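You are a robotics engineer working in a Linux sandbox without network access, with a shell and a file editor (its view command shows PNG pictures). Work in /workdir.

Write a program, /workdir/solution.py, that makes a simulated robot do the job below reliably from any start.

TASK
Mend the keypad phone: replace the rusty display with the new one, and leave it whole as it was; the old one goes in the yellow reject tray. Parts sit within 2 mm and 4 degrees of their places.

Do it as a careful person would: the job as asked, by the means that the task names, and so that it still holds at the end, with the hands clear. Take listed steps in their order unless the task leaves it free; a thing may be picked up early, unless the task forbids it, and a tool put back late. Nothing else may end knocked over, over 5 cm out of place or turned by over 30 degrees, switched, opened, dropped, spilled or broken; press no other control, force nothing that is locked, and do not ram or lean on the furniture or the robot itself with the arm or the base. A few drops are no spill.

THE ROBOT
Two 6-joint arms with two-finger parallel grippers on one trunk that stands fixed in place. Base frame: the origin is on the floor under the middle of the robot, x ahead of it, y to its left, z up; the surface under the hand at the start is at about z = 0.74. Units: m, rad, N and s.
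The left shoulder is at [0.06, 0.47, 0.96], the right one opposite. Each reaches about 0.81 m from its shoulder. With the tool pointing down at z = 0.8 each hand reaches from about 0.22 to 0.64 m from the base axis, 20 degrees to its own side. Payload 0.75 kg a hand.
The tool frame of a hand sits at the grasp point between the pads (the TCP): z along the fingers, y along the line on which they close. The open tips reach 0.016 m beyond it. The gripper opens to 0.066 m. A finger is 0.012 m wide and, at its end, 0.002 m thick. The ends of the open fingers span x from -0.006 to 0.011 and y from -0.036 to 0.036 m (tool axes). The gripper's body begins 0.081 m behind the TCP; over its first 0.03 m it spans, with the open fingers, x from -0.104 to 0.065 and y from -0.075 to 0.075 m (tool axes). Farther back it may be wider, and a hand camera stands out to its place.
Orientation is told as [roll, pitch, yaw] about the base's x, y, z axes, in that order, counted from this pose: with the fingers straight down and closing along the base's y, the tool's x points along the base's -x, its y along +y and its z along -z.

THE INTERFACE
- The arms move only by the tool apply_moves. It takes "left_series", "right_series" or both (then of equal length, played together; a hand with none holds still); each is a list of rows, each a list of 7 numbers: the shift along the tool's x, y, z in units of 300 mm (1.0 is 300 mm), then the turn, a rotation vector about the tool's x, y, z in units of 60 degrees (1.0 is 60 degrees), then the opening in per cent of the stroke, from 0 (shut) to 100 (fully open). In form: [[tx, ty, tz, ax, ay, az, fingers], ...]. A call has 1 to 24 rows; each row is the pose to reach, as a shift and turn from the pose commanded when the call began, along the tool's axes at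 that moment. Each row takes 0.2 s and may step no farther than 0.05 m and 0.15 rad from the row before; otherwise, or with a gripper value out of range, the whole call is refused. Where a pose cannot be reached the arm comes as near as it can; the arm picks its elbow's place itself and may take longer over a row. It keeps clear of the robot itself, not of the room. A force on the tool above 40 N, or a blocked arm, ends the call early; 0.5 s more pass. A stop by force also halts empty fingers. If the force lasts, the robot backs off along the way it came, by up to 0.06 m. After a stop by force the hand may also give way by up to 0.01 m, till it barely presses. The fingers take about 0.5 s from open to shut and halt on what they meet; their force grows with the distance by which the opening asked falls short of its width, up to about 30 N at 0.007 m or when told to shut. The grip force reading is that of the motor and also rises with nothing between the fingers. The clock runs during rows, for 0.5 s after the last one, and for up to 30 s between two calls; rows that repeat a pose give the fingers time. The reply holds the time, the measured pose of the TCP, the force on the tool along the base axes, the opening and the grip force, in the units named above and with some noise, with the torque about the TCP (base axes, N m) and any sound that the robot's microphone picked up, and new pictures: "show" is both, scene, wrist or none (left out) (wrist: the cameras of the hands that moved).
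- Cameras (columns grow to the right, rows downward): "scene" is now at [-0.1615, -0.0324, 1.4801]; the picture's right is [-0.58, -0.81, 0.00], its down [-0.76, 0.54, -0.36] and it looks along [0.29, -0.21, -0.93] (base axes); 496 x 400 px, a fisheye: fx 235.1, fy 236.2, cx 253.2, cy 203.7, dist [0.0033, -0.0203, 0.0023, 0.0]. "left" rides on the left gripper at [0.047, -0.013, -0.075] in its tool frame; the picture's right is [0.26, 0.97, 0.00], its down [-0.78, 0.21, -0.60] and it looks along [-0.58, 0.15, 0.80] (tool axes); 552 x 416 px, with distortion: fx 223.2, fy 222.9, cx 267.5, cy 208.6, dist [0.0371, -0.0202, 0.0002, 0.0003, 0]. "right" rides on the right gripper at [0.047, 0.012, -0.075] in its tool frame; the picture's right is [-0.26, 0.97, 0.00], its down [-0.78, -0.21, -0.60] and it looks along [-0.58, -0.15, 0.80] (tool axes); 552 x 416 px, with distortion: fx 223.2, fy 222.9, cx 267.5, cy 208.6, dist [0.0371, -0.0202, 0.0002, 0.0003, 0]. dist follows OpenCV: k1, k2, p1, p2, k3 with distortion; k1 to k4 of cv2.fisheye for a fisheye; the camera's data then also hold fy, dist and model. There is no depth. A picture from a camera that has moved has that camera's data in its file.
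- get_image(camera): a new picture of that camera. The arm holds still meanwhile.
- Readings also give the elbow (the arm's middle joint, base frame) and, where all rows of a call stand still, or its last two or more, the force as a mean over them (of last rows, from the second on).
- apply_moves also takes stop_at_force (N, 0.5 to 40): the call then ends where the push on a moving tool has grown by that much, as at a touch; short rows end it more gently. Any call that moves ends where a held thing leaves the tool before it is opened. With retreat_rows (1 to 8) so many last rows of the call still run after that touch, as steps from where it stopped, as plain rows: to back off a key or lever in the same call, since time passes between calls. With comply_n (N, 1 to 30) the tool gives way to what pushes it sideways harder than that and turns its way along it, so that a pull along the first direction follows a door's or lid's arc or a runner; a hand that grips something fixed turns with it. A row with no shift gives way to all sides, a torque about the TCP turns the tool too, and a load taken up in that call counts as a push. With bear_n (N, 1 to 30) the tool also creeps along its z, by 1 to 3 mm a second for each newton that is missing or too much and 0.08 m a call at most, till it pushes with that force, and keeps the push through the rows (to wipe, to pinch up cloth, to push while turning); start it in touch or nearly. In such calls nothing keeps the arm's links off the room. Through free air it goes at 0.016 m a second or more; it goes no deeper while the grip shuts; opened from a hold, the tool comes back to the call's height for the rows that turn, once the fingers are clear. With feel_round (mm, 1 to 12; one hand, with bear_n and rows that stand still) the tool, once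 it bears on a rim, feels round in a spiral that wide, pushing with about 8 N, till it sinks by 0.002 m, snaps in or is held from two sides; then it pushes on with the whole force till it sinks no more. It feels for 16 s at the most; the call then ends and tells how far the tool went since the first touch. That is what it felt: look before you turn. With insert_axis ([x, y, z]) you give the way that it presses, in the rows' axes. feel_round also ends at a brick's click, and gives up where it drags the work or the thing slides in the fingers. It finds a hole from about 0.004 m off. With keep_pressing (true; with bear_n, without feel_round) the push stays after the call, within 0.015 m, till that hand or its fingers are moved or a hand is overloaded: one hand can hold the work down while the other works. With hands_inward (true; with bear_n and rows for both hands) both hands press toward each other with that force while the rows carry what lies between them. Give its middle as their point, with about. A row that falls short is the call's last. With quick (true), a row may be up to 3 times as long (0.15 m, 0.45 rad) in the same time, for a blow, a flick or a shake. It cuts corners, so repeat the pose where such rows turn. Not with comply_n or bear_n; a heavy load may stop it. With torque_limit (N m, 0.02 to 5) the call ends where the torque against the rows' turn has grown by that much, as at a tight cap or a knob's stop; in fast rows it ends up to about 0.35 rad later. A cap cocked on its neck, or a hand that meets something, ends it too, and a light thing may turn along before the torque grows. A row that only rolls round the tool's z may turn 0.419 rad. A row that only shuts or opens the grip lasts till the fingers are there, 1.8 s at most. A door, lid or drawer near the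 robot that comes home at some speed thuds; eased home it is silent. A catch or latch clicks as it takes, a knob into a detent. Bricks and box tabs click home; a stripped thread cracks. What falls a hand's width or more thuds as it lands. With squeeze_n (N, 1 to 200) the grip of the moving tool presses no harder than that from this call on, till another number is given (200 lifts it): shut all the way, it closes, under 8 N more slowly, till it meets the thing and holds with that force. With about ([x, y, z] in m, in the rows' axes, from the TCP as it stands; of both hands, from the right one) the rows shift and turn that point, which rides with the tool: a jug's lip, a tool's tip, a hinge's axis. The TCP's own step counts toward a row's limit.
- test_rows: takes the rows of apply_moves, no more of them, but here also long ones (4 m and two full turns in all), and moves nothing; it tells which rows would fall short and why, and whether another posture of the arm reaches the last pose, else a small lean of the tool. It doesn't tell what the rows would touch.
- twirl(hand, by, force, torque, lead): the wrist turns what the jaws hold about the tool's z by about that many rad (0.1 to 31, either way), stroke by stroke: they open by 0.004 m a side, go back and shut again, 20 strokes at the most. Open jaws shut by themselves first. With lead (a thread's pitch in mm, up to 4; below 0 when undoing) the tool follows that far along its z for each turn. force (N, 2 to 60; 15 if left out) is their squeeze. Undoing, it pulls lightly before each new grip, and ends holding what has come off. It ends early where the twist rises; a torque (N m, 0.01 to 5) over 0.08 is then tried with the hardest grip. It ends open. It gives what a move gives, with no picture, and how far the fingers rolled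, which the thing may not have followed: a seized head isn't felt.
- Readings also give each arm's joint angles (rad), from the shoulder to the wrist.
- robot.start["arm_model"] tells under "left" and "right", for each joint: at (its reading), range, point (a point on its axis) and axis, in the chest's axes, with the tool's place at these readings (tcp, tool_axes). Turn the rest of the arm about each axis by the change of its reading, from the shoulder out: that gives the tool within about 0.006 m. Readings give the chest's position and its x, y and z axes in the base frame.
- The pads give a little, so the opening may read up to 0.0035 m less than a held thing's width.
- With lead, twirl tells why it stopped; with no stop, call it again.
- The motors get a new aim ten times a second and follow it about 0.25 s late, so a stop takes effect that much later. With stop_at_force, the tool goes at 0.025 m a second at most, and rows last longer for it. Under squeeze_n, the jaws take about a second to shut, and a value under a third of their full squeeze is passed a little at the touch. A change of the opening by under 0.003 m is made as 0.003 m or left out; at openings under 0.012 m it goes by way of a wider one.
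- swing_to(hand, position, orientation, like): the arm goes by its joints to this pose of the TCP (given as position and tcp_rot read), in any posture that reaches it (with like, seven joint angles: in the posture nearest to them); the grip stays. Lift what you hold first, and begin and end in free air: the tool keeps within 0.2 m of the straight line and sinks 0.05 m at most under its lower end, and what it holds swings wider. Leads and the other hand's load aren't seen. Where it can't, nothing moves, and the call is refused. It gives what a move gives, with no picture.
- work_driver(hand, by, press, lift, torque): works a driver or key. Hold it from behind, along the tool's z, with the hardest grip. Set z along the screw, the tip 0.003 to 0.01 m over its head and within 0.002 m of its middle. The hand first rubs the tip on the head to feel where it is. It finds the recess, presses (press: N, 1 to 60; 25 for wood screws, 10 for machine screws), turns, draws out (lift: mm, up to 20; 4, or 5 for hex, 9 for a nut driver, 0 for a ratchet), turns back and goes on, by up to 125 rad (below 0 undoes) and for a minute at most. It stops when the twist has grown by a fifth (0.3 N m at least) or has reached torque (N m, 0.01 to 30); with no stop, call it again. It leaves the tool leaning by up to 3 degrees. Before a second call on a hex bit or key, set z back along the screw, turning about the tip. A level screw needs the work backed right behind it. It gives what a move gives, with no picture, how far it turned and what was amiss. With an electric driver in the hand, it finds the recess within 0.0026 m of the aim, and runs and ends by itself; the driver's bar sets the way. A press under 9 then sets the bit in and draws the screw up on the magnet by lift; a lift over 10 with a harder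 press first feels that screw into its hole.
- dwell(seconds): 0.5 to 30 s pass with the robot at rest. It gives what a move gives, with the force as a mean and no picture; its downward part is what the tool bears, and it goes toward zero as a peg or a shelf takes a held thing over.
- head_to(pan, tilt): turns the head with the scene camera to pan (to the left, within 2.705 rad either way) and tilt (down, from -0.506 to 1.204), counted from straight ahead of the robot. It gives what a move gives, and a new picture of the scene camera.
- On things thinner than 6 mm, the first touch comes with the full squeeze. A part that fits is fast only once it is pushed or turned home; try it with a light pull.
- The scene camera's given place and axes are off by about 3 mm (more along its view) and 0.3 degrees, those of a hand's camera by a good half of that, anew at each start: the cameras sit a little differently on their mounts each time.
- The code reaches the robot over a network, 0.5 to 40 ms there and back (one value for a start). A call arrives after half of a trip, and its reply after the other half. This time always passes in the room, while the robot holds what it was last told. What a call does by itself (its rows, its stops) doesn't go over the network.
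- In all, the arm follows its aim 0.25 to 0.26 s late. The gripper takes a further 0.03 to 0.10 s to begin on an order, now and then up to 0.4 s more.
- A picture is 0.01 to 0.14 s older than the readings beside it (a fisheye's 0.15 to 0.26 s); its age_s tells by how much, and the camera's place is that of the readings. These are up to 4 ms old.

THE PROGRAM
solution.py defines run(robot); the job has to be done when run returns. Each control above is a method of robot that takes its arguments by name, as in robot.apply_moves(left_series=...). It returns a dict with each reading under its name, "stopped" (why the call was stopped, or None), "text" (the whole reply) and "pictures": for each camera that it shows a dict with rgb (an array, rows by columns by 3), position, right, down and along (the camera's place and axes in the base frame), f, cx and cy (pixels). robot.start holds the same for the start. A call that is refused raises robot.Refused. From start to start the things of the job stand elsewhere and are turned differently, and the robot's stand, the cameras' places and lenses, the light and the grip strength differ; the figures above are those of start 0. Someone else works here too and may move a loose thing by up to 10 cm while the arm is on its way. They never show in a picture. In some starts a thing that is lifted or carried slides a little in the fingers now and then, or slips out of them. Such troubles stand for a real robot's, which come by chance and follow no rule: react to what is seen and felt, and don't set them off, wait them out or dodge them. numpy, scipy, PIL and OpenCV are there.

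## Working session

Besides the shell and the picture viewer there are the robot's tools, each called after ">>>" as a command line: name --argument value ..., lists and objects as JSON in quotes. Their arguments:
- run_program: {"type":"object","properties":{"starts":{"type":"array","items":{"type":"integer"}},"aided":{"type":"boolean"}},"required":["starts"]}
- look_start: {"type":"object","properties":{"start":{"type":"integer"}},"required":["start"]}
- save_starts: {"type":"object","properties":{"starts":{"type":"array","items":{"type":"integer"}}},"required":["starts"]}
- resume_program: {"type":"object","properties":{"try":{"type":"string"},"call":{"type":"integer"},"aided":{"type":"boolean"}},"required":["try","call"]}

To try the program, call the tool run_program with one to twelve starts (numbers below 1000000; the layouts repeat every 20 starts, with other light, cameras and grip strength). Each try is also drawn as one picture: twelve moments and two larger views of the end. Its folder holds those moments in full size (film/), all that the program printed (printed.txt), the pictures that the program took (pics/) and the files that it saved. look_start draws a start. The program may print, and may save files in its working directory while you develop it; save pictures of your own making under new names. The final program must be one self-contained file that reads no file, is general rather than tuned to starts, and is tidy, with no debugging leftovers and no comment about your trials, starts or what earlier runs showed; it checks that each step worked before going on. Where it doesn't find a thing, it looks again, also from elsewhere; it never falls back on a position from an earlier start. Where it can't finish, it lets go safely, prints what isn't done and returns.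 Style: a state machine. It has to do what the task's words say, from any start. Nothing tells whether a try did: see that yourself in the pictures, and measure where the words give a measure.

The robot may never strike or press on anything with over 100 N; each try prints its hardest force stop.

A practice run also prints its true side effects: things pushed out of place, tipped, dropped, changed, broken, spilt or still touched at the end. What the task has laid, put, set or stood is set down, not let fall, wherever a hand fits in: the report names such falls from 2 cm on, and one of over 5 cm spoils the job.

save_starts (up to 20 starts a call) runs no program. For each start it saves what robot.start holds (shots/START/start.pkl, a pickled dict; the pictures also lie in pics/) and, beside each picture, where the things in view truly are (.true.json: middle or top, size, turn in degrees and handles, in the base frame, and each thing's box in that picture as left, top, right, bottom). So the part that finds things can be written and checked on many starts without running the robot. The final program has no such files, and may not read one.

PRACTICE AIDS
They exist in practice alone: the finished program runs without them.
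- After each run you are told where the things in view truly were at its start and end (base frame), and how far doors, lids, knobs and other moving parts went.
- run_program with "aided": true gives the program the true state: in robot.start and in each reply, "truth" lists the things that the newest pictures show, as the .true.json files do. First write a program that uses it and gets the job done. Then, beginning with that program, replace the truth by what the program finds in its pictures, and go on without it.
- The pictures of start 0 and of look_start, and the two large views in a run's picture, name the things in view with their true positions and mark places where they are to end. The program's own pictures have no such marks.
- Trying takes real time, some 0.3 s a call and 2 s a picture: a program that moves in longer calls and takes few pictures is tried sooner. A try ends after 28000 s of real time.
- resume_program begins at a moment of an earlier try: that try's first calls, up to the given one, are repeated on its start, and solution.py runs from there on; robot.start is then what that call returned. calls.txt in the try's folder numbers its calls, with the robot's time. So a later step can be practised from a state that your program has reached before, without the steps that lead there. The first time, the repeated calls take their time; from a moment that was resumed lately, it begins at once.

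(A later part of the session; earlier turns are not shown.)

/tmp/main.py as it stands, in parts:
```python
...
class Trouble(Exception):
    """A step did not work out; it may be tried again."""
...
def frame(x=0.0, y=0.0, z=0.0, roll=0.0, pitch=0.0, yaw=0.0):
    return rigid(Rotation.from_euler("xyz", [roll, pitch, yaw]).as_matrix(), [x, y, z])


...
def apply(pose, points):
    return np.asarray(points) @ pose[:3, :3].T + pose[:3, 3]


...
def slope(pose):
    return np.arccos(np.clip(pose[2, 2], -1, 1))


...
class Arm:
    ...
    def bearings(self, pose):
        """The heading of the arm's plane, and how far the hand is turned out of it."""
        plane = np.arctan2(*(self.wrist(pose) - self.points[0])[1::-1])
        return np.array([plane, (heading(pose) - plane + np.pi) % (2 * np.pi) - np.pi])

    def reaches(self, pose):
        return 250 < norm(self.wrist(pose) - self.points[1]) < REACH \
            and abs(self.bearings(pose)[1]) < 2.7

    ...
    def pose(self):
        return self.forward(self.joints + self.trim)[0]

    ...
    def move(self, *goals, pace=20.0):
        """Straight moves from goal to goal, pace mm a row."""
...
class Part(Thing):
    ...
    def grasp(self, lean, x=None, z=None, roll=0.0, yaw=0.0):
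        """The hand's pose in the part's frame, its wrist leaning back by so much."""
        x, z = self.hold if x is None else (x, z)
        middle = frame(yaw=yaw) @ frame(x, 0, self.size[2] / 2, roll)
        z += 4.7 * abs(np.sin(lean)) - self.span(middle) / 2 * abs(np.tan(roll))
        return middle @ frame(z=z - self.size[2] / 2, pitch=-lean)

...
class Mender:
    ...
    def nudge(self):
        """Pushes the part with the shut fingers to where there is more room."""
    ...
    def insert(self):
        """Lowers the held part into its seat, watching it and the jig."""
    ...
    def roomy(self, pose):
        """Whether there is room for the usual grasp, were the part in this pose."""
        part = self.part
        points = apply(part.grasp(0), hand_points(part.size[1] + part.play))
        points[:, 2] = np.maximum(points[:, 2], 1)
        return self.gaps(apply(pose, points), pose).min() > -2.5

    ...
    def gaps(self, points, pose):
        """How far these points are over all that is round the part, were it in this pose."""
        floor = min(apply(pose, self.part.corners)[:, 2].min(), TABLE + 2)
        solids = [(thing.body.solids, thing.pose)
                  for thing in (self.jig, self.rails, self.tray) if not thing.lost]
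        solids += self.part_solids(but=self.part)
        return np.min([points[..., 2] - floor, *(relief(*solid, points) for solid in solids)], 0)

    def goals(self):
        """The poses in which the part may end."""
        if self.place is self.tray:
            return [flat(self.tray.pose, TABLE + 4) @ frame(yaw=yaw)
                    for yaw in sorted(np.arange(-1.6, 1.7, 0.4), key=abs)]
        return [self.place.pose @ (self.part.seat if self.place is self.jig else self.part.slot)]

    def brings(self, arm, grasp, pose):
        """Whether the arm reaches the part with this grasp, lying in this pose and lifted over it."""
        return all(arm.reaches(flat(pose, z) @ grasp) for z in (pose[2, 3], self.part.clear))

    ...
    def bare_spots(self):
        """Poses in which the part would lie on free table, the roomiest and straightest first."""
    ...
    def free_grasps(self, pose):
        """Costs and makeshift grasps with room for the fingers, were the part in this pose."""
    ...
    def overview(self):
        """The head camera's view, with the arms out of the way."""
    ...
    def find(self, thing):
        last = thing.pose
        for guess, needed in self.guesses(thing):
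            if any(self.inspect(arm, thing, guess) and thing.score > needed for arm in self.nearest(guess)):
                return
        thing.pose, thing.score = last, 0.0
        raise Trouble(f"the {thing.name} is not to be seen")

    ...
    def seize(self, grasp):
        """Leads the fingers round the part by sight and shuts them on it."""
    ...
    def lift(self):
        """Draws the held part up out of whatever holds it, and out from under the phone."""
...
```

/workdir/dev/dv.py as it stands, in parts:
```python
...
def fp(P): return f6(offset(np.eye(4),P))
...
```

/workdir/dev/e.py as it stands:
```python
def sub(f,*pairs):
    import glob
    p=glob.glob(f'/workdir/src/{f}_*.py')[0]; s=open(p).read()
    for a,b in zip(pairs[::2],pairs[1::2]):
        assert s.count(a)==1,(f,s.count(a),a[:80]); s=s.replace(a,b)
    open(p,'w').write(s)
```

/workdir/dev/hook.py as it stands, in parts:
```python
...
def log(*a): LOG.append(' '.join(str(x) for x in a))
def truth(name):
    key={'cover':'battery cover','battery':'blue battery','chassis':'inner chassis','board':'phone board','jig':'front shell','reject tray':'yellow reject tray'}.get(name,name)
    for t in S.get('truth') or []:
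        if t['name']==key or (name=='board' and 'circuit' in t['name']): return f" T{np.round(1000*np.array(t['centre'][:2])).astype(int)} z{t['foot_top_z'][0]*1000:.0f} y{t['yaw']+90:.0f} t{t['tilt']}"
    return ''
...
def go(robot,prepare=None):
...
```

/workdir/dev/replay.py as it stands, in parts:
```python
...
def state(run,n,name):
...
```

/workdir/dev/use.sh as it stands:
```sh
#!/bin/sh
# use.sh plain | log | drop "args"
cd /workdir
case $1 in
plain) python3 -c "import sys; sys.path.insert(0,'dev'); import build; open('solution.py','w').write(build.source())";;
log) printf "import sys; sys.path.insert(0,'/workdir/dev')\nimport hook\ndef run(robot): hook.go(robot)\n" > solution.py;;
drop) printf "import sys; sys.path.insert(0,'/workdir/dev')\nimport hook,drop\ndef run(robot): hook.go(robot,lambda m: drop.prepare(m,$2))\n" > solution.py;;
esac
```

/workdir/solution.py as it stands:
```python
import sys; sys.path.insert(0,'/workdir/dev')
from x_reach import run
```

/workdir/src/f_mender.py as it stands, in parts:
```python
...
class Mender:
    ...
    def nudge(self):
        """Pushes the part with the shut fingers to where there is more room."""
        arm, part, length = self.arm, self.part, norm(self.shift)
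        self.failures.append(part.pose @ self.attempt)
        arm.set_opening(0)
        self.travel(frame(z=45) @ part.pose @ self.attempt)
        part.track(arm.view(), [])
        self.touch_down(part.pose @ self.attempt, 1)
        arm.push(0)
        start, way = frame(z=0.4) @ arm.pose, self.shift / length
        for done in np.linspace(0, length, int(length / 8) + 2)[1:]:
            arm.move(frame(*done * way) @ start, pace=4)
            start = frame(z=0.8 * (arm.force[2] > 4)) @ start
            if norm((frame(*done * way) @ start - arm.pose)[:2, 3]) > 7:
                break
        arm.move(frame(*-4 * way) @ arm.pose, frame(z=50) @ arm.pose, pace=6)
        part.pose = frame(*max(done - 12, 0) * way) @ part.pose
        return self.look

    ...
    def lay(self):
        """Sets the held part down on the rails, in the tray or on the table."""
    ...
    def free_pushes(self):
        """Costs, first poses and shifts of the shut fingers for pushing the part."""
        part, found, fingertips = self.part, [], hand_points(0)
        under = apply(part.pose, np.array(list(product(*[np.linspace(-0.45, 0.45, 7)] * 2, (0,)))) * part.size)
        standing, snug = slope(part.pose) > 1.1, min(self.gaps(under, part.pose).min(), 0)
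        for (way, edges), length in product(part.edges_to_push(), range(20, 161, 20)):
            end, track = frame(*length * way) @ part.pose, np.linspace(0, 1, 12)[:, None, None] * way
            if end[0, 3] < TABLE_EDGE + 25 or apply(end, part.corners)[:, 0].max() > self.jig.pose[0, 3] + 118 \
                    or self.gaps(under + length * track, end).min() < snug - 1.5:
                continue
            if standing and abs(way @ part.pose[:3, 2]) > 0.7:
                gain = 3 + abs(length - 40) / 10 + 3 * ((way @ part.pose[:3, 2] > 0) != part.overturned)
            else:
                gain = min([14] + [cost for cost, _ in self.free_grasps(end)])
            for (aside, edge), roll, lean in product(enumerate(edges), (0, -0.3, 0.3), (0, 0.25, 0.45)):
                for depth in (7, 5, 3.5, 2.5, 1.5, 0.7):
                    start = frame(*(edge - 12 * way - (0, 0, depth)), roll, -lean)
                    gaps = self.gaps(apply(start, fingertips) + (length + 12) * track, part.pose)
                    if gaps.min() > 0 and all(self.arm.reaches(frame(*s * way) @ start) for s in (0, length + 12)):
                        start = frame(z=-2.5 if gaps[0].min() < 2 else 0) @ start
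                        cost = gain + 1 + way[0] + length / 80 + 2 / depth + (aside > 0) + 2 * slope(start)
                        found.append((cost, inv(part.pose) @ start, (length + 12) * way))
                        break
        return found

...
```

View /workdir/pics/v.png

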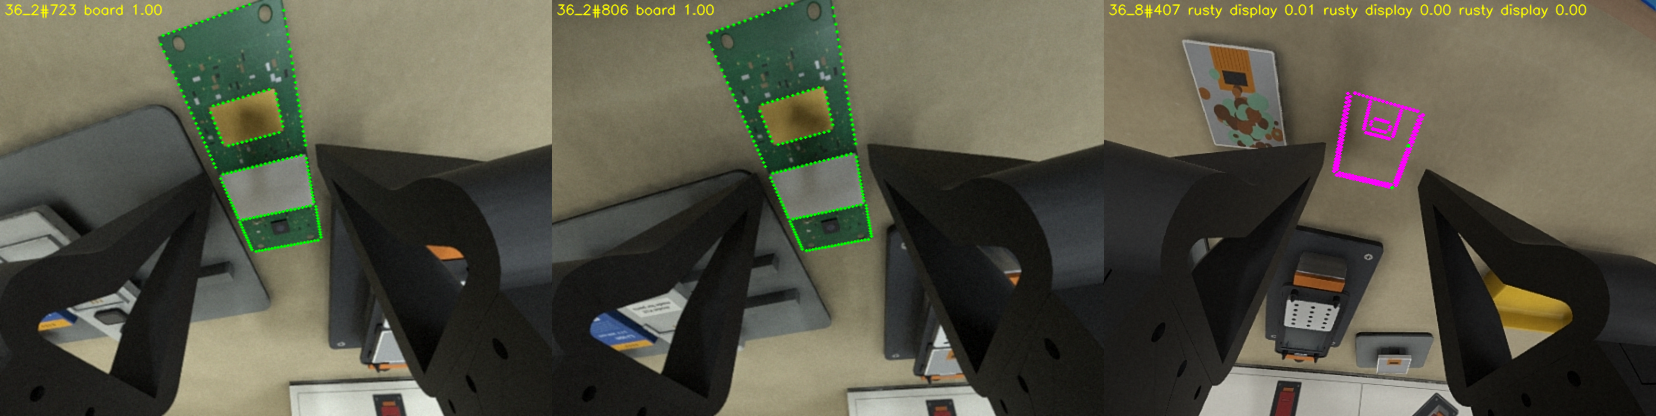

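```bash
cd /workdir/dev; python3 - <<'E'
from e import sub
sub('d','''            and abs(self.bearings(pose)[1]) < 2.7
''','''            and abs(self.bearings(pose)[1]) < 2.7 \\
            and np.all(np.any(apply(pose, BULK)[:, ::2] > BASE_CORNER, axis=1))
''','''
# A joint comes''','''BULK = [(-40, 0, 90), (0, -60, 70), (0, 60, 70), (115, 0, 100)]     # of the gripper
BASE_CORNER = (204, 836)                        # x or z beyond which that clears the robot's base

# A joint comes''','''            if reply["stopped"]:
                self.aim = self.joints
                raise Trouble(f"the {self.side} arm stopped: {reply['stopped']}")
''','''            if reply["stopped"] or "out of reach" in reply["text"]:
                self.aim = self.joints
                raise Trouble(f"the {self.side} arm stopped: {reply['stopped'] or 'out of reach'}")
''')
sub('e','np.outer((0, -0.5, 0.5), axes[across])','np.outer(PUSH_POINTS, axes[across])','''WIDE_JUMPS = [frame(x, y) for x, y in product((-8, 0, 8), repeat=2) if x or y]
''','''WIDE_JUMPS = [frame(x, y) for x, y in product((-8, 0, 8), repeat=2) if x or y]
PUSH_POINTS = (0, -0.5, 0.5, -0.85, 0.85)       # along a side, from its middle
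''')
sub('f','product(enumerate(edges), (0, -0.3','product(zip(PUSH_POINTS, edges), (0, -0.3','(aside > 0) + 2','2 * abs(aside) + 2')
E
cd ..; python3 dev/replay.py 36_2:748:board 36_2:715:board; dev/use.sh drop "seed=5"
```

```text
36_2:748:board  1.00 [-102.00 -73.99 -0.35 | 8 -5 111] handy False
  grasps 4 14.9 b0.8 [-48.00 0.00 1.46 | 0 250 0] 15.8 b1.0 [-48.00 0.00 2.55 | 0 500 0]
  pushes 16 15.6 [65.95 -0.06 -2.99 | -10 7 -99] [-32.  -3.  -0.] 16.6 [65.95 -10.56 -2.99 | -10 7 -99] [-32.  -3.  -0.] 2.5s
36_2:715:board  1.00 [-100.89 -76.26 -0.17 | 16 -9 113] handy False
  grasps 4 14.9 b0.8 [-48.00 0.00 1.46 | 0 250 0] 15.8 b1.0 [-48.00 0.00 2.55 | 0 500 0]
  pushes 16 15.6 [65.95 -0.08 -2.99 | -13 7 -99] [-32.  -3.  -0.] 16.6 [65.95 -10.58 -2.99 | -13 7 -99] [-32.  -3.  -0.] 3.0s
```

>>> run_program --starts '[2,8,5,11,15,17]' --aided true

```text
start 2: the program ran to its end; ended at 1692 s after 1455 calls; force stops 0; side effects: none; picture: runs/040_start2/film.png
truly, at the start (base frame, m): new display middle [0.479, 0.134, 0.757], turned -94.0 degrees; front shell middle [0.385, -0.06, 0.771], turned -90.0 degrees; battery cover middle [0.385, -0.06, 0.778], turned -90.0 degrees; rejects top [0.305, 0.13, 0.744], turned -87.0 degrees; yellow reject tray middle [0.305, 0.13, 0.751], turned -87.0 degrees; parts board middle [0.479, 0.134, 0.747], turned -93.0 degrees; parts board middle [0.355, -0.26, 0.747], turned -90.0 degrees; leaflet middle [0.672, 0.06, 0.873], turned -91.0 degrees; yellow small plug middle [0.431, 0.404, 0.744], turned -90.0 degrees; orange keypad phone middle [0.546, 0.378, 0.772], turned -90.0 degrees; yellow lead middle [0.289, 0.425, 0.742]; yellow wide plug middle [0.431, 0.446, 0.744], turned -90.0 degrees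; purple phone middle [0.567, 0.466, 0.772], turned -90.0 degrees; brown pin plug middle [0.435, 0.522, 0.744], turned -90.0 degrees
truly, at the end (base frame, m): blue battery middle [0.369, -0.06, 0.781], turned -90.0 degrees; front shell middle [0.385, -0.06, 0.771], turned -90.0 degrees; inner chassis middle [0.385, -0.06, 0.777], turned -91.0 degrees; battery cover middle [0.385, -0.06, 0.778], turned -91.0 degrees; rusty display middle [0.307, 0.133, 0.746], turned 94.0 degrees; rejects top [0.303, 0.134, 0.744], turned -86.0 degrees; yellow lead middle [0.289, 0.425, 0.742]; parts board middle [0.354, -0.272, 0.747], turned -91.0 degrees; orange keypad phone middle [0.546, 0.378, 0.772], turned -90.0 degrees; purple phone middle [0.567, 0.466, 0.772], turned -90.0 degrees; yellow reject tray middle [0.303, 0.134, 0.751], turned -86.0 degrees; green phone middle [0.564, 0.554, 0.772], turned -90.0 degrees; parts board middle [0.479, 0.134, 0.747], turned -93.0 degrees

start 8: the program ran to its end; ended at 1276 s after 1129 calls; force stops 0; side effects: none; picture: runs/040_start8/film.png
truly, at the start (base frame, m): new display middle [0.524, 0.05, 0.757], turned -76.0 degrees; front shell middle [0.435, -0.06, 0.771], turned -90.0 degrees; battery cover middle [0.435, -0.06, 0.778], turned -90.0 degrees; rejects top [0.355, 0.13, 0.744], turned -87.0 degrees; parts board middle [0.405, -0.26, 0.747], turned -90.0 degrees; yellow reject tray middle [0.355, 0.13, 0.751], turned -87.0 degrees; parts board middle [0.524, 0.05, 0.747], turned -75.0 degrees; yellow lead middle [0.339, 0.425, 0.742]; leaflet middle [0.709, 0.039, 0.873], turned -88.0 degrees; orange keypad phone middle [0.596, 0.378, 0.772], turned -90.0 degrees
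truly, at the end (base frame, m): new display middle [0.456, -0.06, 0.771], turned -90.0 degrees; front shell middle [0.435, -0.06, 0.771], turned -90.0 degrees; battery cover middle [0.435, -0.06, 0.778], turned -90.0 degrees; rusty display middle [0.358, 0.129, 0.746], turned -87.0 degrees; rejects top [0.355, 0.13, 0.744], turned -87.0 degrees; yellow lead middle [0.339, 0.425, 0.742]; parts board middle [0.405, -0.272, 0.747], turned -88.0 degrees; yellow reject tray middle [0.355, 0.13, 0.751], turned -87.0 degrees; orange keypad phone middle [0.596, 0.378, 0.772], turned -90.0 degrees; purple phone middle [0.617, 0.466, 0.772], turned -90.0 degrees; green phone middle [0.614, 0.554, 0.772], turned -90.0 degrees

start 5: the program ran to its end; ended at 1059 s after 848 calls; force stops 0; side effects: none; picture: runs/040_start5/film.png
truly, at the start (base frame, m): new display middle [0.432, 0.109, 0.757], turned -75.0 degrees; front shell middle [0.385, -0.11, 0.771], turned -90.0 degrees; battery cover middle [0.385, -0.11, 0.778], turned -90.0 degrees; rejects top [0.305, 0.08, 0.744], turned -87.0 degrees; parts board middle [0.355, -0.31, 0.747], turned -90.0 degrees; yellow reject tray middle [0.305, 0.08, 0.751], turned -87.0 degrees; parts board middle [0.432, 0.109, 0.747], turned -74.0 degrees; leaflet middle [0.681, -0.075, 0.873], turned -100.0 degrees; yellow lead middle [0.289, 0.375, 0.742]
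truly, at the end (base frame, m): new display middle [0.406, -0.11, 0.771], turned -90.0 degrees; phone board middle [0.271, -0.18, 0.742], turned -83.0 degrees; blue battery middle [0.343, -0.344, 0.758], turned -83.0 degrees; front shell middle [0.385, -0.11, 0.771], turned -90.0 degrees; inner chassis middle [0.337, -0.289, 0.76], turned -85.0 degrees; battery cover middle [0.349, -0.404, 0.763], turned -84.0 degrees; rusty display middle [0.311, 0.083, 0.746], turned -87.0 degrees; rejects top [0.305, 0.083, 0.744], turned -87.0 degrees; yellow lead middle [0.289, 0.375, 0.742]; parts board middle [0.341, -0.323, 0.747], turned -84.0 degrees; orange keypad phone middle [0.546, 0.328, 0.772], turned -90.0 degrees; purple phone middle [0.567, 0.416, 0.772], turned -90.0 degrees; green phone middle [0.564, 0.504, 0.772], turned -90.0 degrees; yellow reject tray middle [0.305, 0.083, 0.751], turned -87.0 degrees; parts board middle [0.432, 0.109, 0.747], turned -74.0 degrees

start 11: the program ran to its end; ended at 1467 s after 1225 calls; force stops 0; side effects: none; picture: runs/040_start11/film.png
truly, at the start (base frame, m): new display middle [0.459, 0.013, 0.757], turned -121.0 degrees; front shell middle [0.385, -0.11, 0.771], turned -90.0 degrees; battery cover middle [0.385, -0.11, 0.778], turned -90.0 degrees; rejects top [0.305, 0.08, 0.744], turned -87.0 degrees; yellow reject tray middle [0.305, 0.08, 0.751], turned -87.0 degrees; parts board middle [0.355, -0.31, 0.747], turned -90.0 degrees; parts board middle [0.459, 0.013, 0.747], turned -120.0 degrees; yellow small plug middle [0.431, 0.354, 0.744], turned -90.0 degrees; yellow lead middle [0.289, 0.375, 0.742]; orange keypad phone middle [0.546, 0.328, 0.772], turned -90.0 degrees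; yellow wide plug middle [0.431, 0.396, 0.744], turned -90.0 degrees; leaflet middle [0.7, -0.053, 0.873], turned -85.0 degrees
truly, at the end (base frame, m): blue battery middle [0.369, -0.11, 0.781], turned -90.0 degrees; front shell middle [0.385, -0.11, 0.771], turned -90.0 degrees; inner chassis middle [0.385, -0.11, 0.777], turned -90.0 degrees; battery cover middle [0.385, -0.11, 0.778], turned -90.0 degrees; rusty display middle [0.305, 0.08, 0.746], turned -179.0 degrees; rejects top [0.305, 0.08, 0.744], turned -87.0 degrees; yellow lead middle [0.289, 0.375, 0.742]; parts board middle [0.354, -0.325, 0.747], turned -90.0 degrees; yellow wide plug middle [0.431, 0.396, 0.744], turned -90.0 degrees; yellow small plug middle [0.431, 0.354, 0.744], turned -90.0 degrees; orange keypad phone middle [0.546, 0.328, 0.772], turned -90.0 degrees; purple phone middle [0.567, 0.416, 0.772], turned -90.0 degrees; green phone middle [0.564, 0.504, 0.772], turned -90.0 degrees; yellow reject tray middle [0.305, 0.08, 0.751], turned -87.0 degrees

start 15: the program ran to its end; ended at 904 s after 903 calls; force stops 0; side effects: none; picture: runs/040_start15/film.png
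truly, at the start (base frame, m): new display middle [0.476, 0.085, 0.757], turned -76.0 degrees; front shell middle [0.385, -0.11, 0.771], turned -90.0 degrees; battery cover middle [0.385, -0.11, 0.778], turned -90.0 degrees; rejects top [0.305, 0.08, 0.744], turned -87.0 degrees; parts board middle [0.355, -0.31, 0.747], turned -90.0 degrees; yellow reject tray middle [0.305, 0.08, 0.751], turned -87.0 degrees; parts board middle [0.476, 0.085, 0.747], turned -75.0 degrees; leaflet middle [0.694, -0.094, 0.873], turned -85.0 degrees; yellow lead middle [0.289, 0.375, 0.742]
truly, at the end (base frame, m): new display middle [0.406, -0.11, 0.771], turned -90.0 degrees; front shell middle [0.385, -0.11, 0.771], turned -90.0 degrees; battery cover middle [0.385, -0.11, 0.778], turned -89.0 degrees; rusty display middle [0.309, 0.078, 0.746], turned -87.0 degrees; rejects top [0.306, 0.079, 0.744], turned -87.0 degrees; yellow lead middle [0.289, 0.375, 0.742]; parts board middle [0.352, -0.323, 0.747], turned -91.0 degrees; orange keypad phone middle [0.546, 0.328, 0.772], turned -90.0 degrees; purple phone middle [0.567, 0.416, 0.772], turned -90.0 degrees; green phone middle [0.564, 0.504, 0.772], turned -90.0 degrees; yellow reject tray middle [0.306, 0.079, 0.751], turned -87.0 degrees; parts board middle [0.476, 0.085, 0.747], turned -75.0 degrees

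start 17: the program ran to its end; ended at 1177 s after 1067 calls; force stops 0; side effects: none; picture: runs/040_start17/film.png
truly, at the start (base frame, m): new display middle [0.474, 0.046, 0.757], turned -89.0 degrees; front shell middle [0.435, -0.06, 0.771], turned -90.0 degrees; battery cover middle [0.435, -0.06, 0.778], turned -90.0 degrees; rejects top [0.355, 0.13, 0.744], turned -87.0 degrees; parts board middle [0.405, -0.26, 0.747], turned -90.0 degrees; yellow reject tray middle [0.355, 0.13, 0.751], turned -87.0 degrees; parts board middle [0.474, 0.046, 0.747], turned -88.0 degrees; leaflet middle [0.701, -0.035, 0.873], turned -84.0 degrees
truly, at the end (base frame, m): new display middle [0.456, -0.06, 0.771], turned -90.0 degrees; phone board middle [0.435, -0.06, 0.775], turned -90.0 degrees; front shell middle [0.435, -0.06, 0.771], turned -90.0 degrees; inner chassis middle [0.435, -0.06, 0.777], turned -90.0 degrees; battery cover middle [0.435, -0.06, 0.778], turned -89.0 degrees; rusty display middle [0.359, 0.126, 0.746], turned -87.0 degrees; rejects top [0.357, 0.126, 0.744], turned -88.0 degrees; yellow lead middle [0.339, 0.425, 0.742]; parts board middle [0.403, -0.272, 0.747], turned -89.0 degrees; yellow reject tray middle [0.357, 0.126, 0.751], turned -88.0 degrees; orange keypad phone middle [0.596, 0.378, 0.772], turned -90.0 degrees; purple phone middle [0.617, 0.466, 0.772], turned -90.0 degrees; green phone middle [0.614, 0.554, 0.772], turned -90.0 degrees
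```

```bash
cd /workdir; python3 dev/sm.py 40
```

```text
040_2  cov:L[d-44 t37 z0]NSLL bat:L[d-33 t13 z0]SL cha:L[d-24 t178 z3^]NSTLLL boa:L[d-35 t12 z0]NS<SLIP>#432SL<rails is not where it was>#455LL rus:L[d24 t180 z0^]SLL new:L<new display is not where it was>#657I[d58 t10 z0]SLLIg boa:I[d-33 t11 z0]NSLIg cha:I[d-52 t10 z7]SLIgP bat:I[d-46 t168 z0^]STL<SLIP>#1130LIg cov:I[d-28 t161 z0^]STLSLSLIgP END#1452 
040_5  cov:L[d-219 t0 z15]L bat:L[d-53 t16 z0]SL cha:L[d-70 t20 z0]NSLL boa:L[d-78 t35 z0]S<fingers did not close on it>#261NSTLL rus:L[d48 t16 z0]SL<rusty display is not where it was>#468L new:LI[d45 t0 z0]Ig boa:LI[d-58 t14 z0]N<fingers do not get round it>#733<fingers do not get round it>#746S<fingers do not get round it>#762S<fingers do not get round it>#778S<fingers do not get round it>#794<fingers do not get round it>#808S<fingers do not get round it>#823S<fingers do not get round it>#839 END#845 !!!!
040_8  cov:L[d-53 t170 z5^]STLL bat:L[d-69 t11 z0]SL cha:L[d-9 t7 z30]L boa:L[d-31 t13 z0]NS<SLIP>#307L<rails is not where it was>#330LL rus:L[d3 t0 z29]LL new:LI[d18 t180 z0^]STLIg boa:I[d-119 t0 z15]Ig cha:I[d-45 t13 z0]NSLIgP bat:I[d-156 t0 z15]Ig cov:I[d-79 t9 z7]SLIgP END#1126 
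040_11  cov:L[d-4 t16 z27]SL bat:L[d-22 t154 z0^]STLL cha:L[d-24 t178 z4^]STLL boa:L[d-67 t9 z0]NSL rus:L[d69 t9 z0]L new:LI[d21 t15 z0]SLIg boa:I[d-90 t31 z0]S<fingers did not close on it>#665NSTLIg cha:I[d-47 t10 z0]NIgP bat:I[d-40 t169 z0^]STLIg cov:I[d-32 t161 z0]STLIgP END#1222 
040_15  cov:L[d-67 t9 z7]SL bat:L[d-58 t11 z0]SL cha:L[d-75 t20 z0]SL boa:L[d-92 t0 z15]L rus:L[d108 t0 z0]L new:LI[d23 t4 z29]Ig boa:I[d-24 t13 z0]NSL<rails is not where it was>#514LIg cha:SLI[d-104 t11 z6]SLIgP bat:I[d-194 t0 z15]Ig cov:I[d-192 t0 z15]IgP END#900 
040_17  cov:L[d-214 t0 z15]L bat:L[d-63 t11 z0]SL cha:L[d-25 t178 z3^]STLL boa:L[d-2 t0 z37]L rus:L[d72 t0 z0]L new:LI[d38 t7 z0]Ig boa:I[d-25 t169 z-1^]S<SLIP>#557NSTLIg cha:I[d-87 t24 z0]SLIgP bat:I[d-41 t13 z0]SLIg cov:I[d-55 t1 z6]SLIgP END#1064 
```

```bash
cd /workdir/dev; python3 - <<'E'
from e import sub
sub('f','''        """Pushes the part with the shut fingers to where there is more room."""
        arm, part, length = self.arm, self.part, norm(self.shift)
''','''        """Pushes the part with the shut fingers, or drags it under them, to where there is room."""
        arm, part, length = self.arm, self.part, norm(self.shift)
        drags = norm(self.attempt[:2, 3]) < 1
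''','''        start, way = frame(z=0.4) @ arm.pose, self.shift / length
''','''        start, way = frame(z=-1.5 if drags else 0.4) @ arm.pose, self.shift / length
''','''(arm.force[2] > 4)) @ start
''','''(arm.force[2] > 4 + 8 * drags)) @ start
''','''        arm.move(frame(*-4 * way) @ arm.pose, frame(z=50) @ arm.pose, pace=6)
        part.pose = frame(*max(done - 12, 0) * way) @ part.pose
''','''        arm.move(frame(*-4 * way * (not drags)) @ arm.pose, frame(z=50) @ arm.pose, pace=6)
        part.pose = frame(*max(done - 12, 0) * way) @ part.pose
''','''            for (aside, edge), roll, lean in''','''            on_top = frame(*apply(part.pose, (0, 0, part.size[2] - 2)))
            if slope(part.pose) < 0.1 and all(self.arm.reaches(frame(*s * way) @ on_top) for s in (0, length)):
                found.append((gain + 4 + length / 40, inv(part.pose) @ on_top, length * way))
            for (aside, edge), roll, lean in''')
E
cat > x_drag.py <<'E'
from hook import *
import hook
def prepare(m):
    adv=m.advance; n=[0]
    def advance():
        part=m.part
        if part.name in('board','battery','chassis'):
            m.overview(); m.find(part); m.ground=None
            g=part.grasp(0); m.goal=next(s for s in m.bare_spots() if m.brings(m.arm,g,s) and s[0,3]>300); m.seize(g); m.lift(); m.lay()
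            for way in ((0,-20,0),(0,20,0),(20,0,0)):
                m.find(part); log('BEFORE',fp(part.pose),truth(part.name))
                m.attempt=inv(part.pose)@frame(*apply(part.pose,(0,0,part.size[2]-2))); m.shift=np.array(way,float); m.nudge()
            m.find(part); log('BEFORE',fp(part.pose),truth(part.name))
            m.ground=m.rails; m.goal=m.goals()[0]; m.seize(g); m.lift(); m.lay()
            if part.name=='board': return m.finish
        return adv()
    m.advance=advance
def run(robot): hook.go(robot,prepare)
E
cd ..; printf "import sys; sys.path.insert(0,'/workdir/dev')\nfrom x_drag import run\n" > solution.py; python3 dev/replay.py 36_2:748:board 40_5:748:board
```

```text
36_2:748:board  1.00 [-102.00 -73.99 -0.35 | 8 -5 111] handy False
  grasps 4 14.9 b0.8 [-48.00 0.00 1.46 | 0 250 0] 15.8 b1.0 [-48.00 0.00 2.55 | 0 500 0]
  pushes 20 15.6 [65.95 -0.06 -2.99 | -10 7 -99] [-32.  -3.  -0.] 16.6 [65.95 -10.56 -2.99 | -10 7 -99] [-32.  -3.  -0.] 2.8s
40_5:748:board  1.00 [-114.74 -69.40 1.93 | 8 1 127] handy False
  grasps 17 13.3 b0.8 [-30.00 0.00 0.30 | 0 0 3142] 13.5 b0.8 [-36.00 0.00 0.30 | 0 0 3142]
  pushes 0 0.6s
```

>>> run_program --starts '[5]' --aided true

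```text
start 5: the program ran to its end; ended at 572 s after 494 calls; force stops 0; side effects: none; picture: runs/041_start5/film.png
truly, at the start (base frame, m): new display middle [0.432, 0.109, 0.757], turned -75.0 degrees; front shell middle [0.385, -0.11, 0.771], turned -90.0 degrees; battery cover middle [0.385, -0.11, 0.778], turned -90.0 degrees; rejects top [0.305, 0.08, 0.744], turned -87.0 degrees; parts board middle [0.355, -0.31, 0.747], turned -90.0 degrees; yellow reject tray middle [0.305, 0.08, 0.751], turned -87.0 degrees; parts board middle [0.432, 0.109, 0.747], turned -74.0 degrees; leaflet middle [0.681, -0.075, 0.873], turned -100.0 degrees; yellow lead middle [0.289, 0.375, 0.742]
truly, at the end (base frame, m): new display middle [0.432, 0.109, 0.757], turned -75.0 degrees; phone board middle [0.355, -0.215, 0.757], turned -90.0 degrees; blue battery middle [0.357, -0.332, 0.758], turned -91.0 degrees; front shell middle [0.385, -0.11, 0.771], turned -90.0 degrees; inner chassis middle [0.354, -0.275, 0.76], turned -90.0 degrees; battery cover middle [0.355, -0.392, 0.763], turned -89.0 degrees; rusty display middle [0.406, -0.11, 0.771], turned -90.0 degrees; rejects top [0.305, 0.08, 0.744], turned -87.0 degrees; yellow lead middle [0.289, 0.375, 0.742]; parts board middle [0.355, -0.31, 0.747], turned -90.0 degrees; orange keypad phone middle [0.546, 0.328, 0.772], turned -90.0 degrees; purple phone middle [0.567, 0.416, 0.772], turned -90.0 degrees; green phone middle [0.564, 0.504, 0.772], turned -90.0 degrees; yellow reject tray middle [0.305, 0.08, 0.751], turned -87.0 degrees; parts board middle [0.432, 0.109, 0.747], turned -74.0 degrees
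```

```bash
cd /workdir; grep -E "BEFORE|PRINT|Error" runs/041_start5/log.txt | cut -c1-130 | head -20; grep -B12 "BEFORE" runs/041_start5/log.txt | tail -13 | cut -c1-110
```

```text
PRINT battery to rails: the right arm stopped: stopped in row 16 (right hand): the held thing left the tool; the commanded pose is
BEFORE [418.64 -10.92 740.51 | 16 9 6]  T[418 -10] z740 y0 t0
BEFORE [418.84 -23.04 740.43 | 15 9 8]  T[418 -22] z740 y1 t0
BEFORE [419.08 -13.81 740.55 | 6 7 5]  T[418 -13] z740 y0 t0
BEFORE [425.45 -15.12 740.45 | 9 7 7]  T[425 -14] z740 y0 t0
BEFORE [430.50 -12.58 739.58 | 20 -7 2]  T[429 -11] z740 y0 t0
BEFORE [431.34 -18.29 739.55 | 14 -7 3]  T[430 -17] z740 y0 t0
BEFORE [431.34 -17.48 739.29 | 12 -9 3]  T[430 -16] z740 y0 t0
BEFORE [433.04 -17.88 739.50 | 19 -7 3]  T[431 -16] z740 y0 t0
BEFORE [418.06 -13.11 739.62 | 18 -7 -1]  T[417 -11] z740 y0 t0
BEFORE [418.51 -19.77 739.50 | 12 -9 -1]  T[417 -18] z740 y0 t0
BEFORE [417.11 -16.88 739.59 | 17 -8 -2]  T[416 -15] z740 y0 t0
BEFORE [422.40 -14.77 739.63 | 17 -7 -3]  T[421 -14] z740 y0 t0
PRINT not done: board to rails
PRINT not done: rusty display to reject tray
PRINT not done: new display to jig
PRINT not done: board to jig
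PRINT not done: chassis to jig
PRINT not done: battery to jig
PRINT not done: cover to jig
  move [2.12 1.93 1.34 | 8 -2 -1] f [ 0.8 -1.  -0.4]
  steer [-0.50 -1.38 -1.57 | -2 5 -0] f [ 2.8  3.6 -1.2]
  steer [-0.39 -1.36 -1.66 | 0 3 1] f [2.8 3.3 3.4]
  steer [-0.07 -0.91 -0.15 | 3 1 -0] f [0.6 1.4 3.3]
  steer [0.57 -0.14 1.35 | 7 -2 -0] f [2.1 2.1 7.9]
  move [0.04 0.46 1.51 | 2 -0 -1] f [-4.3 -4.4  1. ]
  move [-0.59 0.90 1.32 | 3 -2 1] f [-4.7 -4.5  1.7]
  move [-1.46 0.44 1.42 | 6 -2 4] f [-4.6 -4.6  2.2]
  move [1.21 -0.89 1.48 | 5 -5 0] f [ 3.   3.5 -2.7]
  move [-0.58 -0.87 -1.08 | -6 -1 2] f [ 3.5  5.7 -1.2]
  open 66.0 -> 65.4 [399.68 -17.55 816.53 | -8 -1 -1] f [-0.2 -2.  -0.1]
    #463 board ok 1.00/214/1.0 n5 [422.40 -14.77 739.63 | 17 -7 -3] T[421 -14] z740 y0 t0
BEFORE [422.40 -14.77 739.63 | 17 -7 -3]  T[421 -14] z740 y0 t0
```

```bash
cd /workdir/dev; python3 - <<'E'
from e import sub
sub('f','frame(z=-1.5 if drags else 0.4)','frame(z=-4 if drags else 0.4)','4 + 8 * drags','4 + 12 * drags','range(20, 161, 20)','(8, *range(20, 161, 20))')
E
sed -i 's/((0,-20,0),(0,20,0),(20,0,0))/((0,-20,0),(0,8,0),(0,-8,0))/' x_drag.py; cd ..; python3 dev/replay.py 36_2:748:board 40_5:748:board
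```

```text
36_2:748:board  1.00 [-102.00 -73.99 -0.35 | 8 -5 111] handy False
  grasps 4 14.9 b0.8 [-48.00 0.00 1.46 | 0 250 0] 15.8 b1.0 [-48.00 0.00 2.55 | 0 500 0]
  pushes 38 15.4 [65.95 -0.06 -2.99 | -10 7 -99] [-20.  -2.  -0.] 15.6 [65.95 -0.06 -2.99 | -10 7 -99] [-32.  -3.  -0.] 4.4s
40_5:748:board  1.00 [-114.74 -69.40 1.93 | 8 1 127] handy False
  grasps 17 13.3 b0.8 [-30.00 0.00 0.30 | 0 0 3142] 13.5 b0.8 [-36.00 0.00 0.30 | 0 0 3142]
  pushes 6 14.6 [65.97 -0.03 -2.96 | -6 4 -109] [-20.  -2.  -0.] 15.6 [65.97 -10.53 -2.96 | -6 4 -109] [-20.  -2.  -0.] 1.8s
```

>>> run_program --starts '[5]' --aided true

```text
start 5: the program ran to its end; ended at 722 s after 618 calls; force stops 0; side effects: none; picture: runs/042_start5/film.png
truly, at the start (base frame, m): new display middle [0.432, 0.109, 0.757], turned -75.0 degrees; front shell middle [0.385, -0.11, 0.771], turned -90.0 degrees; battery cover middle [0.385, -0.11, 0.778], turned -90.0 degrees; rejects top [0.305, 0.08, 0.744], turned -87.0 degrees; parts board middle [0.355, -0.31, 0.747], turned -90.0 degrees; yellow reject tray middle [0.305, 0.08, 0.751], turned -87.0 degrees; parts board middle [0.432, 0.109, 0.747], turned -74.0 degrees; leaflet middle [0.681, -0.075, 0.873], turned -100.0 degrees; yellow lead middle [0.289, 0.375, 0.742]
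truly, at the end (base frame, m): new display middle [0.432, 0.109, 0.757], turned -75.0 degrees; phone board middle [0.355, -0.214, 0.757], turned -90.0 degrees; blue battery middle [0.356, -0.33, 0.758], turned -91.0 degrees; front shell middle [0.385, -0.11, 0.771], turned -90.0 degrees; inner chassis middle [0.354, -0.274, 0.76], turned -90.0 degrees; battery cover middle [0.354, -0.393, 0.763], turned -90.0 degrees; rusty display middle [0.406, -0.11, 0.771], turned -90.0 degrees; rejects top [0.305, 0.08, 0.744], turned -87.0 degrees; yellow lead middle [0.289, 0.375, 0.742]; parts board middle [0.355, -0.31, 0.747], turned -90.0 degrees; orange keypad phone middle [0.546, 0.328, 0.772], turned -90.0 degrees; purple phone middle [0.567, 0.416, 0.772], turned -90.0 degrees; green phone middle [0.564, 0.504, 0.772], turned -90.0 degrees; yellow reject tray middle [0.305, 0.08, 0.751], turned -87.0 degrees; parts board middle [0.432, 0.109, 0.747], turned -74.0 degrees
```

```bash
cd /workdir; grep -E "BEFORE|Error" runs/042_start5/log.txt | sed 's/.*T\[/[/' | tr '\n' ';'; grep -B10 "BEFORE" runs/042_start5/log.txt | tail -33 | head -11 | cut -c1-110
```

```text
[416 -11] z740 y1 t0;[417 -24] z740 y1 t0;[420 -17] z740 y0 t0;[422 -19] z740 y0 t0;[417 -10] z740 y1 t0;[416 -15] z740 y1 t0;[418 -11] z740 y1 t0;[418 -12] z740 y1 t0;[429 -10] z740 y1 t0;[430 -16] z740 y1 t0;[431 -15] z740 y1 t0;[430 -17] z740 y1 t0;[416 -12] z740 y1 t0;[416 -12] z740 y1 t0;[416 -12] z740 y1 t0;[416 -12] z740 y1 t0;  steer [1.30 2.57 2.66 | -7 1 2] f [-3.1 -3.4  0.3]
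  move [-0.52 -0.21 -0.80 | -0 0 1] f [ 4.1  6.7 -0.4]
  move [-0.71 -0.20 -0.61 | -0 0 1] f [ 4.5  5.5 -1.6]
  move [0.13 -0.45 -0.81 | 2 -2 4] f [ 4.7  5.3 -1.8]
  move [0.15 -0.05 0.42 | 2 1 -1] f [ 0.4  1.3 -1.8]
  move [-0.67 1.42 -0.18 | -2 -4 3] f [ 3.5  5.3 -0.5]
  open 66.0 -> 65.9 [392.37 -19.64 817.72 | -4 -5 8] f [-1.9 -0.8 -0.5]
    #561 board ok 1.00/214/1.0 n5 [417.83 -13.87 739.42 | 9 -8 6] T[416 -12] z740 y1 t0
BEFORE [417.83 -13.87 739.42 | 9 -8 6]  T[416 -12] z740 y1 t0
--
  -- touch_down
```

```bash
cd /workdir/dev; python3 - <<'E'
from e import sub
sub('f','''        """Pushes the part with the shut fingers, or drags it under them, to where there is room."""
        arm, part, length = self.arm, self.part, norm(self.shift)
        drags = norm(self.attempt[:2, 3]) < 1
''','''        """Pushes the part with the shut fingers to where there is more room."""
        arm, part, length = self.arm, self.part, norm(self.shift)
''','frame(z=-4 if drags else 0.4)','frame(z=0.4)','4 + 12 * drags','4',' * (not drags)','',
'''            on_top = frame(*apply(part.pose, (0, 0, part.size[2] - 2)))
            if slope(part.pose) < 0.1 and all(self.arm.reaches(frame(*s * way) @ on_top) for s in (0, length)):
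                found.append((gain + 4 + length / 40, inv(part.pose) @ on_top, length * way))
''','','(0, 0.25, 0.45)):','(0, 0.25, 0.45, -0.3)):')
E
cd ..; python3 dev/replay.py 36_2:748:board 40_5:748:board 36_2:797:board; cat > /tmp/p.py <<'E'
import sys; sys.path.insert(0,'/workdir/dev')
from replay import *
for run,n in (('40_5',748),('36_2',748)):
    m=state(run,n,'board'); p=m.part
    for dy in (0,4,8,12,20):
        end=frame(*dy*p.pose[:3,1])@p.pose
        under=apply(end,np.array(list(product(*[np.linspace(-0.45, 0.45, 7)] * 2, (0,))))*p.size)
        print(dy,m.gaps(under,end).min().round(1),min([14]+[c for c,_ in m.free_grasps(end)]),m.roomy(end),end=' | ')
    print(fp(inv(m.rails.pose)@p.pose))
E
python3 /tmp/p.py
```

```text
36_2:748:board  1.00 [-102.00 -73.99 -0.35 | 8 -5 111] handy False
  grasps 4 14.9 b0.8 [-48.00 0.00 1.46 | 0 250 0] 15.8 b1.0 [-48.00 0.00 2.55 | 0 500 0]
  pushes 38 15.4 [65.95 -0.06 -2.99 | -10 7 -99] [-20.  -2.  -0.] 15.6 [65.95 -0.06 -2.99 | -10 7 -99] [-32.  -3.  -0.] 4.6s
40_5:748:board  1.00 [-114.74 -69.40 1.93 | 8 1 127] handy False
  grasps 17 13.3 b0.8 [-30.00 0.00 0.30 | 0 0 3142] 13.5 b0.8 [-36.00 0.00 0.30 | 0 0 3142]
  pushes 4 14.6 [65.97 -0.03 -2.96 | -6 4 -109] [-20.  -2.  -0.] 15.6 [65.97 -10.53 -2.96 | -6 4 -109] [-20.  -2.  -0.] 2.0s
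36_2:797:board  0.99 [-132.55 -74.50 2.77 | 1 -5 99] handy True
  grasps 32 5.4 b1.4 [-12.00 0.00 -0.30 | 0 0 3142] 5.4 b1.4 [-18.00 0.00 0.86 | 0 250 0]
  pushes 0 3.2s
0 0.0 13.334413045957065 False | 4 -4.1 0.9416892091422306 True | 8 -4.0 0.9416892091422306 True | 12 -4.1 0.9416892091422306 True | 20 -4.0 0.9416892091422306 True | [-53.26 149.77 -1.99 | 5 -11 24]
0 0.1 14 False | 4 0.1 7.054436661938591 False | 8 -6.0 0.9472938047957346 True | 12 -6.1 0.9472938047957346 True | 20 -6.1 0.9472938047957346 True | [-37.08 149.66 -4.06 | 4 -16 -22]
```

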